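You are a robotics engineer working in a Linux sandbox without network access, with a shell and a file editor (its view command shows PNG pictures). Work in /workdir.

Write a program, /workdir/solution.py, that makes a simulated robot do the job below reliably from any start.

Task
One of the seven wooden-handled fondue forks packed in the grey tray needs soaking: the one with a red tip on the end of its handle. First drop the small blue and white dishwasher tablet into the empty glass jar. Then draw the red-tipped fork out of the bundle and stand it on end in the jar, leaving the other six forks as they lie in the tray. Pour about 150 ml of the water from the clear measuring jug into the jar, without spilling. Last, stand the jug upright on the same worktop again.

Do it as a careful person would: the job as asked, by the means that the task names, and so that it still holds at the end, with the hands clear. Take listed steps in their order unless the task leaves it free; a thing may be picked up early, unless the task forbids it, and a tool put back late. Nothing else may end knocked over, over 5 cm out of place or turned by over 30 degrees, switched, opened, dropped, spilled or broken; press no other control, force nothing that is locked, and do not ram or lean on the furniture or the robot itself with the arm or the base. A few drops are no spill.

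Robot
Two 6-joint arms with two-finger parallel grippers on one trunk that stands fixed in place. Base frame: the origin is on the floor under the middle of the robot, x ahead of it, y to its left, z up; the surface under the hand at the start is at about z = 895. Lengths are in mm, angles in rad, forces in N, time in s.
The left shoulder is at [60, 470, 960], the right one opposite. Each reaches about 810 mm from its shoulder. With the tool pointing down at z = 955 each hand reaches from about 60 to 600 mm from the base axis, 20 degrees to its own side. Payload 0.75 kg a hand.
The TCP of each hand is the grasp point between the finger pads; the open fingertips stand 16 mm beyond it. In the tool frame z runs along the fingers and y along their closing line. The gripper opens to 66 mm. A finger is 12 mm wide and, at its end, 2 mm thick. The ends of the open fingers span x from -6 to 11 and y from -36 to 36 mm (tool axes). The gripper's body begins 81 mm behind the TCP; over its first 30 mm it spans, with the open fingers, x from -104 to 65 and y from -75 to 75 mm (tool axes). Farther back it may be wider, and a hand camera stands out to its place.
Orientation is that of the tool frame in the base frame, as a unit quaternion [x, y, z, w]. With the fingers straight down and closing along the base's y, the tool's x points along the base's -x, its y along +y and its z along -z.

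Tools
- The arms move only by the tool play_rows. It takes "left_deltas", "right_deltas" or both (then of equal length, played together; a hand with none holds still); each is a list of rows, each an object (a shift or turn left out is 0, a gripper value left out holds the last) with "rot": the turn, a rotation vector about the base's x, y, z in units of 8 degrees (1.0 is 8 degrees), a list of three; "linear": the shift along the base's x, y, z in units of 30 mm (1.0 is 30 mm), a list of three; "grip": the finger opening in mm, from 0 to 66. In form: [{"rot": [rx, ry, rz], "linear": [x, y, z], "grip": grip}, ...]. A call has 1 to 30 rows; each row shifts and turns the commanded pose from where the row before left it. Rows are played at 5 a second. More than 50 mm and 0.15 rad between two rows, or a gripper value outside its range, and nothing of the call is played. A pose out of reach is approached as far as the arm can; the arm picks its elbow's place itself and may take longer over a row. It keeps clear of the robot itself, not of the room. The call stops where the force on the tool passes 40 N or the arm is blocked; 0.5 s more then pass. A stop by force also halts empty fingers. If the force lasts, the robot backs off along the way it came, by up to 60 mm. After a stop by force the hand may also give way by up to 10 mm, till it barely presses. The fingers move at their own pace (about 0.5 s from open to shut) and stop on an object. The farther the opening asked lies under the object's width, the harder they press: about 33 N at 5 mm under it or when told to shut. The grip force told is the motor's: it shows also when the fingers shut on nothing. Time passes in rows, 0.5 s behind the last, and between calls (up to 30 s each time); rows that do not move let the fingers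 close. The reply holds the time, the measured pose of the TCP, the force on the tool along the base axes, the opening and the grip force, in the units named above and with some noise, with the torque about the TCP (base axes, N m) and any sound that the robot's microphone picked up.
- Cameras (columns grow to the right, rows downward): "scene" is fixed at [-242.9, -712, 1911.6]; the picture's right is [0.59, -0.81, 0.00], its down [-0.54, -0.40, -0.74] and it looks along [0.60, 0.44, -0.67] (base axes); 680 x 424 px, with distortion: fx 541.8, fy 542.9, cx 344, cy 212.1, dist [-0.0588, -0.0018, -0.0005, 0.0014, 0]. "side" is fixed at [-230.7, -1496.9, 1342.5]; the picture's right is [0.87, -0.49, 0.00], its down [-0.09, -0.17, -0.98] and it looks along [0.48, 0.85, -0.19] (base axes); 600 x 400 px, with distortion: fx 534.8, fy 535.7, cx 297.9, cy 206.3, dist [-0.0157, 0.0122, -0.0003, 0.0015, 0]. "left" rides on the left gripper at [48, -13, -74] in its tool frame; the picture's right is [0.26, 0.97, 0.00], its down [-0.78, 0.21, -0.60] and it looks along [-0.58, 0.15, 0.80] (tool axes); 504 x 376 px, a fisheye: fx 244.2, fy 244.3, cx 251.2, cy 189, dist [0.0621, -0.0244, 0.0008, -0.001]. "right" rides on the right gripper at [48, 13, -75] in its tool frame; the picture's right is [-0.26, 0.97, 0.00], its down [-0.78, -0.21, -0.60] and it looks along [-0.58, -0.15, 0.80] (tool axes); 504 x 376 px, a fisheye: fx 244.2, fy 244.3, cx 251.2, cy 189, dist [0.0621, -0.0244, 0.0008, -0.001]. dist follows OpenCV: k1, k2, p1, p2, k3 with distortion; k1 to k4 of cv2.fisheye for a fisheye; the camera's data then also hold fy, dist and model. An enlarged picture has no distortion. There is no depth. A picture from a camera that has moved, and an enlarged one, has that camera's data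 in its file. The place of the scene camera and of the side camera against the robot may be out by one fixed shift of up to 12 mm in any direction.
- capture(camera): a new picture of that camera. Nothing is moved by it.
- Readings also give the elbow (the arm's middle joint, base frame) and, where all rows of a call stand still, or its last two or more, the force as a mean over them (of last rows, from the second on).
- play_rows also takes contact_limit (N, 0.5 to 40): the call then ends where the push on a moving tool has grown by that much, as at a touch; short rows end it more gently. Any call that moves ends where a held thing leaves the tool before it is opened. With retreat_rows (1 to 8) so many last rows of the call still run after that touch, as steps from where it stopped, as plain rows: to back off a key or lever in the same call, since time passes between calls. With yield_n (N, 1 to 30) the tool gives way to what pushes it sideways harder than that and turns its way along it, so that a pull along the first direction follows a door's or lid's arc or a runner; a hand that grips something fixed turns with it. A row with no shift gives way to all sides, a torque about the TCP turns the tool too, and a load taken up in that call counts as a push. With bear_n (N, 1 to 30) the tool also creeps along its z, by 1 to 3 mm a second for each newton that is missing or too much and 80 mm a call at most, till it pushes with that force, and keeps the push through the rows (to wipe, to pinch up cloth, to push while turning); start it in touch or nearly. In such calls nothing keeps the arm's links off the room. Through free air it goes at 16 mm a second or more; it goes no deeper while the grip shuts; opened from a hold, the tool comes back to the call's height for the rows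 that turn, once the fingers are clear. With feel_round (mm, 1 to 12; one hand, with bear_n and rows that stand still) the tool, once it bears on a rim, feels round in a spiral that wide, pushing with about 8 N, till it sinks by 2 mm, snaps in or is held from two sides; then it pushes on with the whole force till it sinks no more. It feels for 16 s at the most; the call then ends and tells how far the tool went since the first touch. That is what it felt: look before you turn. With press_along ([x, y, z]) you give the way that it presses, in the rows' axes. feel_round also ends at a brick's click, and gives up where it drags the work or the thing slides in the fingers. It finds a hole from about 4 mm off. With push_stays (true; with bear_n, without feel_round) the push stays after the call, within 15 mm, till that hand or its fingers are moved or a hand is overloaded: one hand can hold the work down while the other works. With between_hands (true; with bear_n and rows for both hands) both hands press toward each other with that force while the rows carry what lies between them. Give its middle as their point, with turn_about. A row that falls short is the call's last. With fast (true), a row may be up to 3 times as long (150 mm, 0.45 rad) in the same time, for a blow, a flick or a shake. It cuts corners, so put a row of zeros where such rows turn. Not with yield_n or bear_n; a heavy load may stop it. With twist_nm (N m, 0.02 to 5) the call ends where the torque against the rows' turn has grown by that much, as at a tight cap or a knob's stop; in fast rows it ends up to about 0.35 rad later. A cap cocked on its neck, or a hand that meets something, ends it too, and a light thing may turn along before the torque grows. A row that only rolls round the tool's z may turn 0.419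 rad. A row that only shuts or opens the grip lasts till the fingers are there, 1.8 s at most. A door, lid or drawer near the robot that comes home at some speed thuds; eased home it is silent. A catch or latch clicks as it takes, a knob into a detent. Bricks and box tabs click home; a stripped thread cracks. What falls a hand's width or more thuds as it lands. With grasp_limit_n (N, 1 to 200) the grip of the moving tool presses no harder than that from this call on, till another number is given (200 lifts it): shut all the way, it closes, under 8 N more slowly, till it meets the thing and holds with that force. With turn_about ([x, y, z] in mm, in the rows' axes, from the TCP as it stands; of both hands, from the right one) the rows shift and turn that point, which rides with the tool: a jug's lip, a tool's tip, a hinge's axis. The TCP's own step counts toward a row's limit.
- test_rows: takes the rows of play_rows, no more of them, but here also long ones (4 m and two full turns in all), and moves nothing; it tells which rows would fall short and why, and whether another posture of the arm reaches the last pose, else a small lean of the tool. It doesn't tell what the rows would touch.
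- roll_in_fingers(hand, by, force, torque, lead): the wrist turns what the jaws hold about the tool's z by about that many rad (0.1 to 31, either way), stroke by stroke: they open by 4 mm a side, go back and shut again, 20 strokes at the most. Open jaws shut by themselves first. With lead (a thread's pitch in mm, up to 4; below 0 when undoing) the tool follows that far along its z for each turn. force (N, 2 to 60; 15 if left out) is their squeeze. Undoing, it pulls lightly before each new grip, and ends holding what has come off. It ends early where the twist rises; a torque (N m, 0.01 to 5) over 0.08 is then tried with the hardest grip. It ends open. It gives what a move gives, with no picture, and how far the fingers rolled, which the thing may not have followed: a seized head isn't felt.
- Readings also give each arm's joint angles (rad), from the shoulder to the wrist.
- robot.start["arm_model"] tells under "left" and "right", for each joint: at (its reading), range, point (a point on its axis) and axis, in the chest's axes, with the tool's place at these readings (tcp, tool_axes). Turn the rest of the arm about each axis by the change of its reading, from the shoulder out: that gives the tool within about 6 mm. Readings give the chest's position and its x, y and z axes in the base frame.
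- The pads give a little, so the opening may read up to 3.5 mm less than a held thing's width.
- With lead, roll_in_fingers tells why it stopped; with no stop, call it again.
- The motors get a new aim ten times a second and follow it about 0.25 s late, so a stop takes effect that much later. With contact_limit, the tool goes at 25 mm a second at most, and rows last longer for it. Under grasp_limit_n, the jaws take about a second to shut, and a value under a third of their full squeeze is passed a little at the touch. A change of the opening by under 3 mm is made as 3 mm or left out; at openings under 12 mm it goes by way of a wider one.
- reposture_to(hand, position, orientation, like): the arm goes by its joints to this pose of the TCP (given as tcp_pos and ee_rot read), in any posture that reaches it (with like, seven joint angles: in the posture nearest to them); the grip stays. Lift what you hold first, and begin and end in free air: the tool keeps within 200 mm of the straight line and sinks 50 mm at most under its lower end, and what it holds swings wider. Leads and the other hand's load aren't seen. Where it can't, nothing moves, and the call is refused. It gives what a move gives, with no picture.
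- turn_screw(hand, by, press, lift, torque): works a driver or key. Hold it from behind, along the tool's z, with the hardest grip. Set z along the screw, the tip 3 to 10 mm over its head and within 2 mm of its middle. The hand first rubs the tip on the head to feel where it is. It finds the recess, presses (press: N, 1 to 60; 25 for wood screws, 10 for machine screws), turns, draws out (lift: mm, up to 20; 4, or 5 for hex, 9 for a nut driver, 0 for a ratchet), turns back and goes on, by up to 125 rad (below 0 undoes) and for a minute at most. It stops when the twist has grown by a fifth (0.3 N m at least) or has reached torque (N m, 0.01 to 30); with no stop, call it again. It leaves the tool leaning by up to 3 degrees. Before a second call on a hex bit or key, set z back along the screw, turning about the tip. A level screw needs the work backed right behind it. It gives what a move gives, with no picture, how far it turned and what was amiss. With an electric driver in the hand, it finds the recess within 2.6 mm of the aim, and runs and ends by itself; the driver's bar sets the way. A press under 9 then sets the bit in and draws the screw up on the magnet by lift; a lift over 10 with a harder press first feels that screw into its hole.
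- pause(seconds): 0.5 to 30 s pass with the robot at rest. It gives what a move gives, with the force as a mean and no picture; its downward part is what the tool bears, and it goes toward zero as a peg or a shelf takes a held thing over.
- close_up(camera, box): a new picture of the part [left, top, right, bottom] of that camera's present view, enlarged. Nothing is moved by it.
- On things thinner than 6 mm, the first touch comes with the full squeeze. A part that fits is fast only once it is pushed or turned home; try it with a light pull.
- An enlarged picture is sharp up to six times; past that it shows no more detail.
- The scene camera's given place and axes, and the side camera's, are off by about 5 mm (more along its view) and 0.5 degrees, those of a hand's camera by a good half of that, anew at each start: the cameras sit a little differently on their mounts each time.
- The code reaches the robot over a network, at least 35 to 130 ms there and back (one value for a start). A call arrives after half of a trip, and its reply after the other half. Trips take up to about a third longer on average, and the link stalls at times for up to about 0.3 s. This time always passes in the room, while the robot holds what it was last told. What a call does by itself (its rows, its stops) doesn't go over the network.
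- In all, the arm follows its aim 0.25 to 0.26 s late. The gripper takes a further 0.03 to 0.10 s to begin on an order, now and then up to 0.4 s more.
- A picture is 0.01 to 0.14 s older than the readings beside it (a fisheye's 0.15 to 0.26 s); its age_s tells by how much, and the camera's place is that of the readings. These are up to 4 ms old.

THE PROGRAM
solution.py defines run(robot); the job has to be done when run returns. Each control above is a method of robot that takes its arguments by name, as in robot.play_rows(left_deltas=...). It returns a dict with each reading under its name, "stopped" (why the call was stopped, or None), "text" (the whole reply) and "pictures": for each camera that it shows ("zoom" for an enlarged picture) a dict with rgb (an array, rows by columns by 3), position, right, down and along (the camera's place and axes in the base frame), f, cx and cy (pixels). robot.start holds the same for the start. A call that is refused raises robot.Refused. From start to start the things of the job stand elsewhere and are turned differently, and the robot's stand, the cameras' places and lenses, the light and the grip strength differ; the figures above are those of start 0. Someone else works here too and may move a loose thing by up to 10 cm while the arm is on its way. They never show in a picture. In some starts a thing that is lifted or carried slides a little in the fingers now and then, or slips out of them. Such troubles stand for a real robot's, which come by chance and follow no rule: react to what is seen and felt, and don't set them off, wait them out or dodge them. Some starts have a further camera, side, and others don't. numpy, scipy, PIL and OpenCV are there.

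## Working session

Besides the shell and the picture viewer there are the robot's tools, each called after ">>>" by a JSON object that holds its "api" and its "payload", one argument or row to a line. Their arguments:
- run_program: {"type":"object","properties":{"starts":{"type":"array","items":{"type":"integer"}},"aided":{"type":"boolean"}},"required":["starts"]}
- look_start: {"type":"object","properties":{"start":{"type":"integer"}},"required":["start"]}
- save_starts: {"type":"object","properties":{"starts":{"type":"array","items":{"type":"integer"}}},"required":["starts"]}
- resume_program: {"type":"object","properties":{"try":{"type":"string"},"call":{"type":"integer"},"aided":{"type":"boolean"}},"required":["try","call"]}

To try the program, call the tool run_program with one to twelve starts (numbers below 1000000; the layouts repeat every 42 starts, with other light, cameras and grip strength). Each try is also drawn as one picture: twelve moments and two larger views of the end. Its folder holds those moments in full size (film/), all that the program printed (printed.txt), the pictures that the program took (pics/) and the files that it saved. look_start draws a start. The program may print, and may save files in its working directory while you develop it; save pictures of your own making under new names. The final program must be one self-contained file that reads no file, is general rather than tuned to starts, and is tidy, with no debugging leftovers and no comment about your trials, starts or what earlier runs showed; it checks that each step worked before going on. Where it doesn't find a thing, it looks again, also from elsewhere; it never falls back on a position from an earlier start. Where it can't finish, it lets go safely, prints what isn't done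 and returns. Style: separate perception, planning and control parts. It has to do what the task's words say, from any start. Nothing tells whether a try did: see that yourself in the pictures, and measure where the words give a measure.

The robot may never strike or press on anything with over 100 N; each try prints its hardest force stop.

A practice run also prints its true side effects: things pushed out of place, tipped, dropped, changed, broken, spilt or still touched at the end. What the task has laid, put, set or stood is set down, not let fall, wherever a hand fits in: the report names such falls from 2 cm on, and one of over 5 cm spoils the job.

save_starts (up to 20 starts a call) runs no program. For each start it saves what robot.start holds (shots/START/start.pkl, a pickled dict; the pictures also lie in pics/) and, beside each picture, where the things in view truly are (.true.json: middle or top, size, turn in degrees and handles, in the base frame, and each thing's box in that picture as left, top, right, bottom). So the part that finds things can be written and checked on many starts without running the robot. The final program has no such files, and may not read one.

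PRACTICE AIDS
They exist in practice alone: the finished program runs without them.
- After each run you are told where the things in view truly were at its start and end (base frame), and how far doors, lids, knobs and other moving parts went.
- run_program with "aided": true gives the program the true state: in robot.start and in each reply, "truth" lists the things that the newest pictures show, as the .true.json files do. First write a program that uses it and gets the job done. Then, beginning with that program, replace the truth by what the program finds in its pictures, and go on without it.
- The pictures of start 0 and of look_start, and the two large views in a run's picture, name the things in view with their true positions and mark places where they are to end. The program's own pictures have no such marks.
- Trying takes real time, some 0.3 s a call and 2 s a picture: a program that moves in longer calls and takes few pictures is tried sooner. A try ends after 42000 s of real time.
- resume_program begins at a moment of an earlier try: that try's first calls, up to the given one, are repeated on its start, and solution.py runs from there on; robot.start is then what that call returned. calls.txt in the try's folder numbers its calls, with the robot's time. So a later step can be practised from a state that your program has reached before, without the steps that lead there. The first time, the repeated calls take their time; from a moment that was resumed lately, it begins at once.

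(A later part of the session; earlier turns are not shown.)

```bash
cd /workdir; cat parts/g_plans.py parts/h_posts.py
```

```text
# ======================================================================================
# Planning: which hand takes each thing, how, and how it brings it to the jar
# ======================================================================================

PAD = np.array([3.5, 0.0, 9.0])  # the middle of the fingertips' pads, in the tool frame
FORK_HOLD = 45.0  # from the red tip
FORK_OPENING, HANDLE_OPENING, RIM_OPENING = 16.0, 30.0, 30.0
JUG_LIP = np.array([48.0, 0.0, JUG_HEIGHT])
CARRY_HEIGHT = 85.0
# The jug's tilt in degrees, and how far its lip is then short of the jar's middle and over the jar's rim
POURING_ARC = np.array([(0, 75, 95), (20, 55, 85), (40, 28, 58), (52, 14, 36), (62, 10, 27), (82, 10, 17), (100, 10, 17)], float)


class Scene:
    """Where the things of the job are thought to be; a thing in a hand or in the jar is None."""

    def __init__(self, arms, front, covered, tablet, fork, jar, jug):
        self.arms, self.tablet, self.fork, self.jar, self.jug = arms, tablet, fork, jar, jug
        self.tablet_in_jar = self.fork_in_jar = None
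        cells = map_cells(Room.CELL)
        for T, x, radius in ((jar, 0, 65), (jug, 0, 72), (jug, -75, 35), (tablet, 0, 30)):
            if T is not None:
                covered = covered & (np.linalg.norm(cells - apply(T, x * X)[:2], axis=-1) > radius)
        self.room = Room(front, covered & (cells[..., 0] > front))

    def other(self, arm):
        return next(other for other in self.arms if other is not arm)

    def space(self, arm, opening, held=NO_BALLS, without=(), low=False):
        """The free space of an arm, leaving out the things named in without."""
        vessels, bodies = [], []
        if "other arm" not in without:
            bodies.append(Figure(self.other(arm), 66).whole(self.other(arm).q))
        if "jar" not in without:
            vessels.append((self.jar, 44, JAR_HEIGHT))
        if "fork" not in without and self.fork_in_jar is not None:
            bodies.append(placed(self.jar @ self.fork_in_jar, FORK_BALLS))
        if "jug" not in without:
            vessels.append((self.jug, 48, JUG_HEIGHT))
            bodies.append(placed(self.jug, JUG_BALLS[-len(HANDLE_BALLS) - 1:]))
        return Space(Figure(arm, opening, held), self.room, vessels, bodies, low)


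def merit(space, poses, least=6.0, enough=30.0):
    """For candidates (..., k, 4, 4) of k poses in a row: 0 to 2 for room and ease; minus infinity if impossible."""
    q = space.figure.kinematics.solve(poses)
    easy = ease(space.figure.kinematics, q).min(-1)
    good = (easy > 0.08) & (np.abs(np.diff(q, axis=-2)).max((-1, -2), initial=0) < 0.9)
    clear = np.full(easy.shape, -1.0)
    clear[good] = space.clearance(q[good].reshape(-1, 6)).reshape(-1, q.shape[-2]).min(-1)
    return np.where(clear > least, easy + np.minimum(clear, enough) / enough, -np.inf)


def best(choices):
    """The choice with the highest merit, which each holds first, without that; None if all are impossible."""
    choices = [choice for choice in choices if np.isfinite(choice[0])]
    return max(choices, key=lambda choice: choice[0])[1:] if choices else None


def pinch(R, point):
    """The tool's pose with its pads on a point."""
    return pose(R, np.asarray(point, float) - R @ PAD)


def backed(T, distance):
    return shifted(T, -distance * T[:3, 2])


def tablet_grasps():
    """(tool in the tablet's frame, width between the fingers, handicap)."""
    for quarter in range(4):
        for lean in np.array([0, 15, -15, 30, -30, 45, 55]) * DEG:
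            height = 3 + 7 * np.cos(lean) + 5 * abs(np.sin(lean))
            yield pinch(tool_facing(quarter * np.pi / 2, lean), height * Z), TABLET_SIZE[1 - quarter % 2], 0.4 * (quarter % 2) + 0.4 * abs(lean)


def plan_tablet(scene):
    """The arm, its grasp and the tablet's width in it."""
    choices = []
    for arm in scene.arms:
        if plan_drop(scene, arm) is not None:
            for grasp, width, handicap in tablet_grasps():
                G = scene.tablet @ grasp
                space = scene.space(arm, width + 16, without=["other arm"], low=True)
                score = merit(space, np.array([G, backed(G, 60), shifted(G, 90 * Z)]), 2, 15)
                choices.append((score - handicap, arm, grasp, width))
    return best(choices)


def drop_poses(jar, R):
    """Over the jar's mouth, and in it; leaning fingers reach past the middle, so that they stay off the rim."""
    return np.array([pinch(R, apply(jar, (JAR_HEIGHT + up) * Z) + R[:, 2] * [8, 8, 0]) for up in (55, -3)])


def plan_drop(scene, arm):
    """How the tool is turned over the jar."""
    leans, yaws = grid([0, -180], [50, 180], 15).T * DEG
    turns = [tool_facing(yaw, lean) for yaw, lean in zip(yaws, leans)]
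    poses = np.array([drop_poses(scene.jar, R) for R in turns])
    scores = merit(scene.space(arm, None, without=["other arm"]), poses) - 0.6 * leans
    scores -= 0.1 * np.abs(np.nan_to_num(arm.kinematics.solve(poses[:, 0])[:, 5]))
    return turns[np.argmax(scores)] if np.isfinite(scores.max()) else None


def fork_grasp(angle):
    """The tool in the fork's frame, its fingers at an angle to the fork and the red tip in its camera's view."""
    return pinch(tool_axes(np.cos(angle) * Z - np.sin(angle) * Y, -X), FORK_HOLD * Z + 1.5 * Y)


def fork_poses(fork, grasp):
    """The tool where it looks at the fork, just over the grasp, and in the grasp."""
    G = fork @ grasp
    return np.array([shifted(G, 55 * Z - 35 * fork[:3, 2]), shifted(G, 20 * Z), G])


def standing_poses(jar, foot, lean, tilt_in):
    """The fork on its way into the jar, till its prongs are on the place foot and it leans by lean (vectors)."""
    poses = []
    for share, height in ((0, JAR_HEIGHT + 22), (0, JAR_HEIGHT - 15), (0.4, 60), (1, foot[2])):
        R = rotation(np.cross(Z, share * lean + (1 - share) * tilt_in * min(height / 110, 1))) @ np.diag([1, -1, -1])
        poses.append(pose(R, jar[:3, 3] + [*share * foot[:2], height] - FORK_LENGTH * R[:, 2]))
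    return np.array(poses)


def footholds(direction, tablet=None):
    """(handicap, place on the jar's floor) for the prongs, off the tablet and so that the fork leans in a direction."""
    holds = []
    for aside in np.array([0, 25, -25, 50, -50, 80, -80]) * DEG:
        for radius in (12, 18, 24, 30):
            foot = (JAR_FLOOR + 3) * Z - radius * heading(direction + aside)
            gap = 6 if radius > 20 else 0
            if tablet is not None:
                gap = min(np.linalg.norm((foot - tablet)[:2]) - TABLET_SIZE[0] / 2 - 6, 6)
            holds.append((0.4 * aside ** 2 + radius / 60 + 0.1 * (6 - max(gap, -2)), foot + (gap < 2) * TABLET_SIZE[2] * Z))
    return [min(holds[k:k + 4], key=lambda hold: hold[0]) for k in range(0, len(holds), 4)]


def plan_standing(scene, arm, grasp, holds):
    """The merit and the tool's poses that stand the fork, held with grasp, on one of the footholds in the jar."""
    toward_arm = unit((arm.kinematics.shoulder - scene.jar[:3, 3]) * [1, 1, 0])
    poses, handicaps = [], []
    for handicap, foot in holds:
        lean = -unit([*foot[:2], 0]) * np.arctan2(np.hypot(*foot[:2]) + JAR_MOUTH - 9, JAR_HEIGHT - foot[2])
        for tilt in np.array([0, 12, 24]) * DEG:
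            forks = standing_poses(scene.jar, foot, lean, tilt * toward_arm)
            for roll in np.arange(0, 360, 15) * DEG:
                tools = forks @ pose(rotation(roll * Z)) @ grasp
                poses.append([*tools, backed(tools[-1], 45)])
                handicaps.append(handicap + tilt)
    scores = merit(scene.space(arm, FORK_OPENING, without=["other arm", "fork"]), np.array(poses)) - handicaps
    return scores.max(), poses[np.argmax(scores)]


def plan_fork(scene, holds):
    """The arm and its grasp."""
    choices = []
    for arm in scene.arms:
        for angle, handicap in ((45, 3.0), (55, 1.5), (65, 0.3), (75, 0.0), (85, 0.0), (95, 0.1)):  # steep fingers fit best
            grasp = fork_grasp(angle * DEG)
            poses = fork_poses(scene.fork, grasp)
            score = min(merit(scene.space(arm, None, without=["other arm"], low=True), poses, 0, 15),
                        merit(scene.space(arm, FORK_OPENING, without=["other arm"]), shifted(poses[-1], 110 * Z)[None]))
            if np.isfinite(score):
                choices.append((score + plan_standing(scene, arm, grasp, holds)[0] - handicap, arm, grasp))
    return best(choices)


def handle_grasps():
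    """The tool in the jug's frame. Taken from the side, the handle cannot swivel between the fingers."""
    return np.array([shifted(pinch(tool_facing(side * bearing * DEG, (90 - pitch) * DEG), [-87, 0, 94 - pitch / 5]),
                             14 * tool_facing(side * bearing * DEG, (90 - pitch) * DEG)[:, 2])
                     for side in (-1, 1) for bearing in (58, 70, 82) for pitch in (20, 30, 40)])


def rim_grasps():
    """The tool in the jug's frame, one finger inside the wall and one outside, clear of spout and handle."""
    grasps = []
    for place in np.array([40, 65, 90, 115, 140, -40, -65, -90, -115, -140]) * DEG:
        for side in (-1, 1):
            for lean in np.array([20, 40]) * DEG:
                R = tool_facing(place + side * np.pi / 2, lean)
                grasps.append(shifted(pinch(R, 46 * heading(place) + (JUG_HEIGHT - 10) * Z), 14 * R[:, 2]))
    return np.array(grasps)


def sagged(grasp):
    """A grasp of the jug once its weight has turned it in the pads."""
    return turned(grasp, -5 * DEG * unit(np.cross(grasp[:3, 3], Z)), grasp[:3, 3])


def pouring_pose(jar, direction, tilt):
    """The jug with its lip over the jar, its spout pointing in a direction, at a tilt."""
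    short, over = [np.interp(tilt / DEG, POURING_ARC[:, 0], POURING_ARC[:, k]) for k in (1, 2)]
    R = rotation(direction * Z) @ rotation(tilt * Y)
    return pose(R, jar[:3, 3] + (JAR_HEIGHT + over) * Z - short * heading(direction) - R @ JUG_LIP)


POUR_DIRECTIONS = np.arange(0, 360, 15) * DEG


def pouring_merits(scene, arm, grasp):
    """The merit of pouring in each of the directions with the jug held in a grasp."""
    tilts = np.array([0, 20, 40, 55, 70, 80, 90]) * DEG
    poses = np.array([[pouring_pose(scene.jar, direction, tilt) for tilt in tilts] for direction in POUR_DIRECTIONS]) @ grasp
    held = placed(inverse(grasp), JUG_BALLS)
    return np.minimum(merit(scene.space(arm, 10, held, without=["other arm", "jug", "jar"]), poses, 10),
                      merit(scene.space(arm, 10, without=["other arm", "jug"]), poses, 15))


def taking_merits(scene, arm, jugs, grasps, opening, least=4.0):
    """The merit of each grasp of the jug at each of some poses, from the approach to the lift."""
    G = jugs[:, None] @ grasps
    back, up = np.zeros_like(G), np.zeros_like(G)
    back[..., :3, 3], up[..., 2, 3] = -65 * G[..., :3, 2], CARRY_HEIGHT
    return merit(scene.space(arm, opening, without=["other arm", "jug"], low=True), np.stack([G + back, G, G + up], 2), least, 20)


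def free_places(scene, near, within):
    """Places on the bare worktop, well off its edge, where the jug can stand and be turned."""
    places = near + grid([-within] * 2, [within + 1] * 2, 30)
    tall = scene.room.distance(on_top(places, 70))
    return places[(scene.room.bare_around(places) > 60) & (tall > 85) & (places[:, 0] > scene.room.front + 90)
                  & (np.linalg.norm(places - scene.jar[:2, 3], axis=1) > 135)]


def carrying_route(scene, arm, grasp, start, goal):
    """Joint angles that carry the jug, upright, from one pose to another; or None."""
    space = scene.space(arm, 10, placed(inverse(grasp), JUG_BALLS), without=["jug"])

    def joints(states):
        T = np.tile(np.eye(4), (len(states), 1, 1))
        T[:, :3, :3], T[:, :3, 3] = Kinematics.about(2, states[:, 3]), states[:, :3]
        return arm.kinematics.solve(T @ grasp)

    turn = wrap(yaw_of(goal) - yaw_of(start))
    for way in (turn, turn - 2 * np.pi * np.sign(turn)):
        a, b = np.r_[start[:3, 3], yaw_of(start)], np.r_[goal[:3, 3], yaw_of(start) + way]
        low, high = np.minimum(a, b) - [220, 120, 0, 0.8], np.maximum(a, b) + [60, 120, 150, 0.8]
        path = space.route(a, b, low, high, np.array([1, 1, 1, 130]), joints)
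        if path is not None:
            return path
    return None


def find_pourers(scene):
    """(merit for each direction, arm, grasp) of all handle grasps with which the jar can be filled."""
    pourers = [(pouring_merits(scene, arm, grasp), arm, grasp) for arm in scene.arms for grasp in handle_grasps()]
    return [pourer for pourer in pourers if pourer[0].max() > 0.8]


def plan_pour(scene, pourers, least):
    """The arm, its grasp of the jug as it stands, and the direction to pour in; None if nothing has the least merit."""
    choices = []
    for pouring, arm, grasp in pourers:
        taking = taking_merits(scene, arm, scene.jug[None], grasp[None], HANDLE_OPENING)[0, 0]
        if taking > least:
            choices.append((taking + 2 * pouring.max(), arm, grasp, POUR_DIRECTIONS[np.argmax(pouring)]))
    for _, arm, grasp, direction in sorted(choices, key=lambda choice: -choice[0])[:6]:
        if carrying_route(scene, arm, grasp, shifted(scene.jug, CARRY_HEIGHT * Z), pouring_pose(scene.jar, direction, 0)) is not None:
            return arm, grasp, direction
    return None


def plan_restaging(scene, pourers):
    """The arm, its grasp and its opening, and a new pose of the jug in which its handle is easier to take."""
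    here = scene.jug[:2, 3]
    jugs = np.array([standing(*place, yaw) for place in free_places(scene, here, 210) for yaw in np.arange(0, 360, 20) * DEG])
    if not len(jugs):
        return None
    top = sorted(pourers, key=lambda pourer: -pourer[0].max())[:10]
    worth = np.max([taking_merits(scene, arm, jugs, grasp[None], HANDLE_OPENING)[:, 0] + 2 * pouring.max()
                    for pouring, arm, grasp in top], 0)
    nearer = -np.linalg.norm(jugs[:, :2, 3] - top[0][1].kinematics.shoulder[:2], axis=1) / 200
    turn = np.abs(wrap(np.arctan2(jugs[:, 1, 0], jugs[:, 0, 0]) - yaw_of(scene.jug)))
    worth = np.where(np.isfinite(worth), worth - np.linalg.norm(jugs[:, :2, 3] - here, axis=1) / 600 - 0.1 * turn, nearer)
    choices = []
    for arm in scene.arms:
        for grasps, opening, bonus in ((handle_grasps(), HANDLE_OPENING, 0.3), (rim_grasps(), RIM_OPENING, 0.0)):
            taking = taking_merits(scene, arm, scene.jug[None], grasps, opening)[0]
            for k in np.argsort(-taking)[:min(np.isfinite(taking).sum(), 10)]:
                scores = worth + bonus + np.minimum(taking_merits(scene, arm, jugs, grasps[k][None], opening)[:, 0], taking[k])
                choices += [(scores[j], arm, grasps[k], opening, jugs[j]) for j in np.argsort(-scores)[:2] if np.isfinite(scores[j])]
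    for _, arm, grasp, opening, jug in sorted(choices, key=lambda choice: -choice[0])[:10]:
        if carrying_route(scene, arm, grasp, *[shifted(T, CARRY_HEIGHT * Z) for T in (scene.jug, jug)]) is not None:
            return arm, grasp, opening, jug
    return None


def plan_setting_down(scene, arm, grasp, opening, place):
    """The pose at which the held jug is set down: the place meant for it, or else one near that; or None."""
    free = scene.room.bare_around(place[None, :2, 3])[0] > 40 and apart(place, scene.jar) > 110
    spots = [place[:2, 3]] * int(free) + list(free_places(scene, place[:2, 3], 210))
    jugs = np.array([standing(*xy, yaw_of(place) + turn) for xy in spots for turn in np.arange(0, 360, 20) * DEG]).reshape(-1, 4, 4)
    changes = np.array([apart(jug, place) / 80 + 0.15 * abs(wrap(yaw_of(jug) - yaw_of(place))) for jug in jugs])
    scores = taking_merits(scene, arm, jugs, grasp[None], opening, 0)[:, 0] - changes + 3 * (changes < 1e-6)
    for k in np.argsort(-scores)[:min(np.isfinite(scores).sum(), 20)]:
        if carrying_route(scene, arm, grasp, arm.pose @ inverse(grasp), shifted(jugs[k], CARRY_HEIGHT * Z)) is not None:
            return jugs[k]
    return None


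def foreseen_direction(scene):
    """The direction in which the water will be poured."""
    pourers = find_pourers(scene)
    plan = plan_pour(scene, pourers, 1.0)
    if plan is None:
        restaged = copy.copy(scene)
        restaged.jug = (plan_restaging(scene, pourers) or [scene.jug])[-1]
        plan = plan_pour(restaged, pourers, 0.0)
    return plan[2] if plan else 0.0


# ======================================================================================
# Planning: from where the free hand watches the other one at the jar
# ======================================================================================


def eye_poses(centre):
    """Poses of a camera that looks at a place, and a handicap for each."""
    bearing, elevation, distance, roll, nod = [axis.ravel() for axis in np.meshgrid(
        np.arange(0, 360, 15) * DEG, np.array([18, 28, 38, 50]) * DEG, [240, 310, 390, 480, 600],
        np.array([0, 40, -40, 180, 140, -140]) * DEG, np.array([0, 15, 28]) * DEG)]
    about = Kinematics.about
    facing = about(2, bearing) @ about(1, -elevation) @ np.column_stack([Y, -Z, -X])
    T = np.tile(np.eye(4), (len(bearing), 1, 1))
    T[:, :3, :3], T[:, :3, 3] = facing @ about(2, roll) @ about(0, -nod), centre - distance[:, None] * facing[..., 2]
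    return T, np.abs(distance - 280) / 300 + np.abs(elevation - 30 * DEG) * 1.5


def past_the_fingers(mount, rays):
    """Which rays from a hand's camera, in the tool's axes, lie in its picture and miss its open fingers."""
    x, y, z = np.moveaxis(rays, -1, 0)
    right, down, along = np.moveaxis(rays @ mount[:3, :3], -1, 0)
    framed = (np.abs(np.arctan2(down, along)) < 0.68) & (np.abs(np.arctan2(right, along)) < 0.9)
    return framed & ((x > -0.42 * z) | (np.abs(mount[1, 3] - 59 * y / np.minimum(x, -1e-3)) < 29))


def unhidden(eye, points, body):
    """Which points are seen from eye past a body."""
    length = np.linalg.norm(points - eye, axis=1, keepdims=True)
    along = np.clip(unit(points - eye) @ (body[:, :3] - eye).T, 0, length)
    square = ((body[:, :3] - eye) ** 2).sum(1) - 2 * along * (unit(points - eye) @ (body[:, :3] - eye).T) + along ** 2
    return np.all(square > body[:, 3] ** 2, 1)


def plan_post(scene, worker, poses, held, sights, across=None):
    """Joint angles at which the other hand sees the jar and further sights, clear of the worker at all its poses.

    With across, a direction, it rather looks at right angles to that. None if there is no such place.
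    """
    arm, centre = scene.other(worker), apply(scene.jar, 80 * Z)
    path = np.vstack([worker.q, worker.joints_along(poses)])
    eyes, handicaps = eye_poses(centre)
    tools = eyes @ inverse(arm.mount)
    q = arm.kinematics.solve(tools)
    points = np.concatenate([apply(scene.jar, ring(40, z, np.arange(6) * np.pi / 3)) for z in (5, 40, JAR_HEIGHT)] + [sights])
    in_view = past_the_fingers(arm.mount, unit(points - eyes[:, None, :3, 3]) @ tools[:, :3, :3])
    scores = np.where(ease(arm.kinematics, q) > 0.1, 0.5 * ease(arm.kinematics, q) + 4 * in_view.mean(1) - handicaps, -np.inf)
    if across is not None:
        scores -= np.abs(unit(eyes[:, :3, 3] - centre) @ heading(across))
    space = scene.space(arm, 66, without=["other arm"] + ["jug"] * (across is not None))
    space.bodies = np.concatenate([space.bodies, Figure(worker, 44, held).whole(path)])
    clutter = scene.room.covered_near(centre, 200)
    standing_jug = placed(scene.jug, JUG_BALLS) if across is None else NO_BALLS
    screens = np.concatenate([Figure(worker, worker.opening).whole(path[[0, -1]]), clutter, standing_jug])
    choices = []
    for batch in np.array_split(np.argsort(-scores)[:np.isfinite(scores).sum()], 20):
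        for k, clear in zip(batch, space.clearance(q[batch])):
            if clear > 35:
                hidden = in_view[k] & ~unhidden(eyes[k, :3, 3], points, screens)
                choices.append((scores[k] - 4 * hidden.mean() + min(clear, 70) / 140, q[k]))
        if len(choices) > 250:
            break
    return (best(choices) or [None])[0]
```

```bash
cd /workdir; cat parts/m_arm.py parts/n_eyes.py parts/e_water.py
```

```text
# ======================================================================================
# Control: one arm
# ======================================================================================


class Trouble(Exception):
    """A step that did not work."""


class Arm:
    """Moves one arm along true joint angles, making up for its offsets and its joints' friction."""

    TURN_AS_MM = 150.0
    EMPTY = 2.5  # fingers that have shut farther than this hold nothing

    def __init__(self, robot, side):
        self.robot, self.side = robot, side
        start = robot.start
        self.nominal = Kinematics(start["arm_model"][side], np.array(start["chest position"], float))
        self.kinematics = copy.copy(self.nominal)
        self.holding = self.burdened = False  # whether the hand holds a thing, and a heavy one
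        self.note(start)
        self.command = self.read.copy()
        self.mount = inverse(self.read) @ Camera(start["pictures"][side]).T
        self.offsets = np.zeros(6)  # true joint angles less their readings
        self.way = np.zeros(6)  # the direction in which each joint last moved

    def note(self, reply):
        side = self.side
        self.read = pose(Rotation.from_quat(reply[side + "_ee_rot"]).as_matrix(), reply[side + "_tcp_pos"])
        q = self.kinematics.from_reading(reply[side + "_joint angles"])
        self.q_read = q + self.joint_step(q, difference(self.read, self.nominal.forward(q)))
        self.opening = reply[side + "_grip_width"]
        self.force = np.array(reply.get(side + "_mean force", reply[side + "_force"]), float)  #DBG
        if reply.get("stopped"):
            self.command, self.way = self.read.copy(), np.zeros(6)
            raise Trouble(f"the {side} arm was stopped: {reply['stopped']}")
        if self.holding and self.opening < self.EMPTY:
            raise Trouble(f"the {side} hand has lost what it held")

    def adopt(self, calibration):
        self.offsets, shift, self.mount = calibration.parts()
        self.kinematics.shoulder = self.nominal.shoulder + shift

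    @property
    def q(self):
        return self.q_read + self.offsets

    @property
    def pose(self):
        return self.kinematics.forward(self.q)

    def joint_step(self, q, six):
        elbow, wrist, T, axes = self.kinematics.chain(q)
        pivots = np.array([self.kinematics.shoulder] * 2 + [elbow] + [wrist] * 3)
        J = np.r_[np.cross(axes, T[:3, 3] - pivots).T, self.TURN_AS_MM * axes.T]
        return np.linalg.solve(J.T @ J + 15.0 ** 2 * np.eye(6), J.T @ np.r_[six[:3], self.TURN_AS_MM * six[3:]])

    def slop(self, q):
        """How far each joint's command turns back before the joint follows; that grows with what the joint bears."""
        reach = np.linalg.norm((self.kinematics.chain(q)[1] - self.kinematics.shoulder)[:2])
        bare = np.array([0.25, np.clip(reach / 200, 1.1, 2.3), 0.8, 0.2, 0.4, 0.25])
        return (bare + self.burdened * np.array([0.05, 0.5, 0.15, 0.15, 0.05, 0.1])) * DEG

    @property
    def lead(self):
        """How far each joint's command is ahead of its reading."""
        return self.joint_step(self.q_read, difference(self.command, self.read))

    def _row(self, q_command):
        step = difference(self.nominal.forward(q_command), self.command)
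        step /= max(np.linalg.norm(step[:3]) / 49, np.linalg.norm(step[3:]) / 0.148, 1)
        self.command = nudged(self.command, step)
        return {"linear": (step[:3] / 30).tolist(), "rot": (step[3:] / (8 * DEG)).tolist()}

    def _play(self, rows, **options):
        self.note(self.robot.play_rows(**{self.side + "_deltas": rows}, **options))

    def _timed(self, path, speed, turn_speed):
        """The path as runs of at most 28 rows, each of which starts and ends gently."""
        path = np.concatenate([np.linspace(a, b, int(np.abs(b - a).max() / 0.02) + 2)[:-1]
                               for a, b in zip(path, path[1:])] + [path[-1:]])
        T = self.kinematics.forward(path)
        shift = np.linalg.norm(np.diff(T[:, :3, 3], axis=0), axis=1)
        turn = np.linalg.norm(np.diff(T[:, :3, :3], axis=0), axis=(1, 2)) / np.sqrt(2)
        turn = np.maximum(turn, 0.7 * np.abs(np.diff(path, axis=0)).max(1))
        clock = np.r_[0, np.cumsum(5 * np.maximum(shift / speed, turn / turn_speed) + 1e-9)]
        count = int(np.ceil(clock[-1] / 24))
        runs = []
        for begin, end in zip(np.linspace(0, clock[-1], count + 1), np.linspace(0, clock[-1], count + 1)[1:]):
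            rows = int(np.ceil(end - begin)) + (3 if end - begin > 1 else 0)
            pace = np.minimum(np.minimum(np.arange(rows) + 1, rows - np.arange(rows)), 4)
            ticks = begin + (end - begin) * np.cumsum(pace) / pace.sum()
            runs.append(np.column_stack([np.interp(ticks, clock, joint) for joint in path.T]))
        return runs

    def follow(self, path, speed=180.0, turn_speed=0.55, grip=None, rest=1, play=1.0):
        """Go through true joint angles from where the arm stands; play is the share of the slop that is made up for."""
        for run in self._timed(np.vstack([self.q, path]), speed, turn_speed):
            lead, turning_point, rows = self.lead, self.q, []
            for q in run:
                change = q - turning_point
                moved = np.abs(change) > 0.06 * DEG
                way = np.where(moved, np.sign(change), self.way)
                lead = lead + (way - self.way) * self.slop(q) * play / 2
                self.way, turning_point = way, np.where(moved, q, turning_point)
                rows.append(self._row(q - self.offsets + lead))
            if grip is not None:
                rows[0]["grip"], grip = float(grip), None
            self._play(rows + [{}] * rest)

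    def joints_along(self, poses):
        """Joint angles for poses that follow one another, in the posture that the arm has."""
        path = self.kinematics.track(np.array(poses), self.q)
        if self.kinematics.slack(path).min() < 0:
            raise Trouble(f"the {self.side} arm cannot reach that far")
        return path

    def straight(self, T, speed=60.0, play=1.0):
        step = difference(T, self.pose)
        count = int(max(np.linalg.norm(step[:3]) / 10, np.linalg.norm(step[3:]) / 0.05)) + 1
        self.follow(self.joints_along([between(self.pose, T, t) for t in np.linspace(0, 1, count + 1)[1:]]), speed, 0.4, play=play)

    def settle(self, T, within=1.5, tries=6):
        """Creep up on a pose; within is in mm, for all directions or along each axis of the tool."""
        for _ in range(tries):
            error = difference(T, self.pose)
            if np.linalg.norm(error[:3] @ T[:3, :3] / within) < 1 and np.linalg.norm(error[3:]) < np.max(within) * 0.6 * DEG:
                return True
            self.straight(T, play=0.7)
        return False

    def creep(self, T, way, step=6.0, aside=1.5):
        """Go to a pose along a direction in short steps, keeping to the line; tells how far short it was held up."""
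        lost = 0.0
        for _ in range(int(apart(T, self.pose) / step) + 10):
            error = T[:3, 3] - self.pose[:3, 3]
            left = error @ way
            off = np.linalg.norm(error - left * way)
            if lost == 0:
                idle = self.lead - self.way * self.slop(self.q) / 2
            if (left < 1 and off < aside) or lost > 11:
                break
            advance = min(left, step if off < aside else step / 3)
            self.straight(shifted(T, (advance - left) * way), speed=40, play=0.8)
            gained = left - (T[:3, 3] - self.pose[:3, 3]) @ way
            lost = lost + advance - gained if gained < 0.5 * advance else 0.0
        if lost > 4:  # take the push back
            self.way = np.zeros(6)
            self._play([self._row(self.q_read + idle), {}])
        return (T[:3, 3] - self.pose[:3, 3]) @ way

    def grip(self, opening, force=200.0):
        self._play([{"grip": float(opening)}, {}], grasp_limit_n=float(force))
        return self.opening

    def wait(self, seconds):
        self.note(self.robot.pause(seconds=seconds))


# ======================================================================================
# Control: taking pictures
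# ======================================================================================


class Eyes:
    """Takes pictures and works out where each was truly taken from."""

    # x, y, z, yaw and lean of the left hand; the right hand mirrors them
    SURVEY = [(320, 330, 1160, -0.3, 0.25), (400, 330, 1170, -0.3, 0.6), (330, 80, 1160, -0.35, 0.45), (390, 140, 1140, -1.3, 0.25)]
    FURTHER = [(380, 430, 1150, -0.9, 0.6), (300, 220, 1170, 0.2, 0.1), (400, 220, 1150, -0.6, 0.7), (330, 60, 1140, -0.8, 0.25)]
    PARK = (170, 700, 1170, 1.0, 0.1)

    def __init__(self, robot, arms):
        self.robot, self.arms = robot, arms
        self.scene = Camera(robot.start["pictures"]["scene"])
        self.worktop = None
        self.gains = {}

    @staticmethod
    def posture(arm, x, y, z, yaw, lean):
        side = 1 if arm.side == "left" else -1
        return arm.kinematics.solve(pose(tool_facing(side * yaw, lean), [x, side * y, z]))

    def _enlarged(self, name, camera, low, high):
        """An enlarged part of a camera's view, with that camera's true pose."""
        box = [int(v) for v in (*np.maximum(low, 0), *np.minimum(high, camera.size))]
        zoom = Camera(self.robot.close_up(camera=name, box=box)["pictures"]["zoom"])
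        zoom.T = camera.T @ inverse(camera.told) @ zoom.told
        zoom.rgb *= self.gains.get(name, 1)
        return zoom

    def _around(self, name, camera, centre, radius):
        pixel = camera.project(centre)
        if not camera.sees(pixel):
            return []
        shape = np.ones(2) if camera.fisheye else camera.size / camera.size[1]
        half = np.minimum(shape * camera.focal * radius / np.linalg.norm(centre - camera.position), camera.size / 2)
        low = np.clip(pixel - half, 0, camera.size - 2 * half)
        return [self._enlarged(name, camera, low, low + 2 * half)]

    def from_above(self, centre, radius):
        """A list of the scene camera's enlarged picture of a place; empty if it is out of view."""
        return self._around("scene", self.scene, centre, radius)

    def whole_worktop(self):
        """Enlarged pictures of the scene camera that together cover the worktop within reach."""
        cells = np.stack(np.meshgrid(np.arange(240, 760, 20), np.arange(-500, 420, 20)), -1).reshape(-1, 2)
        pixels = self.scene.project(on_top(cells))
        pixels = pixels[self.scene.sees(pixels)]
        first, span, tile = pixels.min(0), np.ptp(pixels, axis=0), self.scene.size / 2.6
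        count = np.ceil(span / (tile - 12)).astype(int)
        zooms = []
        for index in np.ndindex(*count):
            low = np.clip(first + span * (np.array(index) + 0.5) / count - tile / 2, 0, self.scene.size - tile)
            if np.all((pixels > low + 8) & (pixels < low + tile - 8), 1).sum() > 12:
                zooms.append(self._enlarged("scene", self.scene, low, low + tile))
        return zooms

    def _shot(self, arm):
        shot = self.robot.capture(camera=arm.side)["pictures"][arm.side]
        camera = Camera(shot)
        camera.T = arm.pose @ arm.mount
        camera.rgb *= self.gains.get(arm.side, 1)
        return shot, camera

    def _balance(self, name, cameras):
        self.gains[name] = white_balance([TopView(camera) for camera in cameras])
        for camera in cameras:
            camera.rgb *= self.gains[name]

    def from_hand(self, arm, centre=None, radius=None, trim=True):
        """A list of the hand's picture and, for a given place, an enlarged one; trims the arm's calibration."""
        arm.wait(0.5)
        camera = self._shot(arm)[1]
        if trim and camera.position[2] > TOP + 140 and self.worktop.locate(camera, (12, 3), 3):
            error = difference(camera.T @ inverse(arm.mount), arm.pose)
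            arm.offsets = arm.offsets + arm.joint_step(arm.q, error)
        return [camera] + ([] if centre is None else self._around(arm.side, camera, centre, radius))

    def survey(self):
        """Look over the worktop from above and with both hands, and calibrate on it; returns the pictures."""
        calibrations = [Calibration(arm.nominal, arm.q, arm.mount) for arm in self.arms]
        for arm in self.arms:
            arm.follow([self.posture(arm, *self.PARK)], grip=66)
        zooms = self.whole_worktop()
        self._balance("scene", zooms)
        self.worktop = Worktop([TopView(zoom) for zoom in zooms])
        taken = []
        for arm, calibration in zip(self.arms, calibrations):
            shots = []
            for place, opening in zip(self.SURVEY, (66, 66, 66, 30)):
                arm.follow([self.posture(arm, *place)], grip=opening, rest=3)
                shot, camera = self._shot(arm)
                shots.append((shot, arm.opening))
                sighting = self.worktop.locate(camera, (70, 6, 3), 30)
                if sighting:
                    calibration.add(arm.q_read, *sighting, camera)
                taken.append((calibration, arm.q_read, camera))
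            calibration.seat = fit_mount(arm.mount, shots)
            self._balance(arm.side, [camera for owner, _, camera in taken if owner is calibration])
            arm.follow([self.posture(arm, *place) for place in (self.SURVEY[0], self.PARK)], grip=66)
            if len(calibration.sightings) < 2:
                raise Trouble(f"the {arm.side} hand's camera could not be calibrated on the worktop")
        self.scene.T = calibrate_together(self.scene.T, calibrations)
        for arm, calibration in zip(self.arms, calibrations):
            arm.adopt(calibration)
        for zoom in zooms:
            zoom.T = self.scene.T @ inverse(self.scene.told) @ zoom.told
        self.worktop = Worktop([TopView(zoom) for zoom in zooms])
        for calibration, q, camera in taken:
            camera.T = calibration.camera_pose(q)
            self.worktop.locate(camera, (4,), 2)
        for _, _, camera in taken:
            self.worktop.add(TopView(camera), 0.3)
        return zooms + [camera for _, _, camera in taken]


# ======================================================================================
# Perception: the water. Levels are heights over a vessel's foot, volumes are in ml.
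# ======================================================================================

JUG_SLICES = np.arange(4.25, JUG_HEIGHT, 0.5)  # the heights of thin layers of the jug's inside


def jug_bore(height):
    return 40 + 5 * np.asarray(height) / JUG_HEIGHT


def jug_volume(level):
    return np.interp(level, JUG_SLICES + 0.25, np.cumsum(np.pi * jug_bore(JUG_SLICES) ** 2 * 0.5e-3))


def jar_volume(level):
    return np.pi * JAR_BORE ** 2 * (level - JAR_FLOOR) * 1e-3


def brim_tilt(volume):
    """The tilt at which so much water in the jug just reaches its lip."""
    tilts, r = np.arange(88, 4, -1) * DEG, jug_bore(JUG_SLICES)
    chord = np.clip((jug_bore(JUG_HEIGHT) - (JUG_HEIGHT - JUG_SLICES) / np.tan(tilts)[:, None]) / r, -1, 1)
    kept = (r ** 2 * (np.arccos(chord) - chord * np.sqrt(1 - chord ** 2))).sum(1) * 0.5e-3
    return np.interp(volume, kept, tilts)


def wall_picture(camera, vessel, bore, heights, half):
    """The near inside wall of a vessel, unrolled: brightness by height and bearing."""
    eye = apply(inverse(vessel), camera.position)
    angles = np.arctan2(eye[1], eye[0]) + np.linspace(-half, half, 101)
    pixels = camera.project(apply(vessel, ring(bore(heights)[:, None], heights[:, None], angles)))
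    return np.log(sample(camera.rgb, pixels).mean(-1) + 10)


def jug_level(jug, cameras):
    """The level in the standing jug, where its wall turns darker upward; None if no picture shows it."""
    heights, levels = np.arange(10, 125, 0.5), []
    for camera in cameras:
        if not camera.sees(camera.project(apply(jug, jug_body_outline(apply(inverse(jug), camera.position))))).all():
            continue
        T, evidence = fit_thing(jug_body_outline, jug, [camera], (1, 1, 0), 0, (3, 2))
        wall = wall_picture(camera, T, jug_bore, heights, 50 * DEG)
        step = np.median(-ndimage.gaussian_filter1d(wall, 2, axis=0, order=1), 1)
        if evidence > SURE and step.max() > 0.008:
            def surface(numbers, _):
                return apply(T, strokes(ring(jug_bore(numbers[0]) - 0.3, numbers[0], np.linspace(0, 2 * np.pi, 37))))
            levels.append(fit_outline(surface, [camera], [heights[np.argmax(step)]], [2], (2, 1.5), 2.0)[0][0])
    print("      levels", np.round(levels, 1).tolist())  #DBG
    return np.median(levels) if levels else None
```

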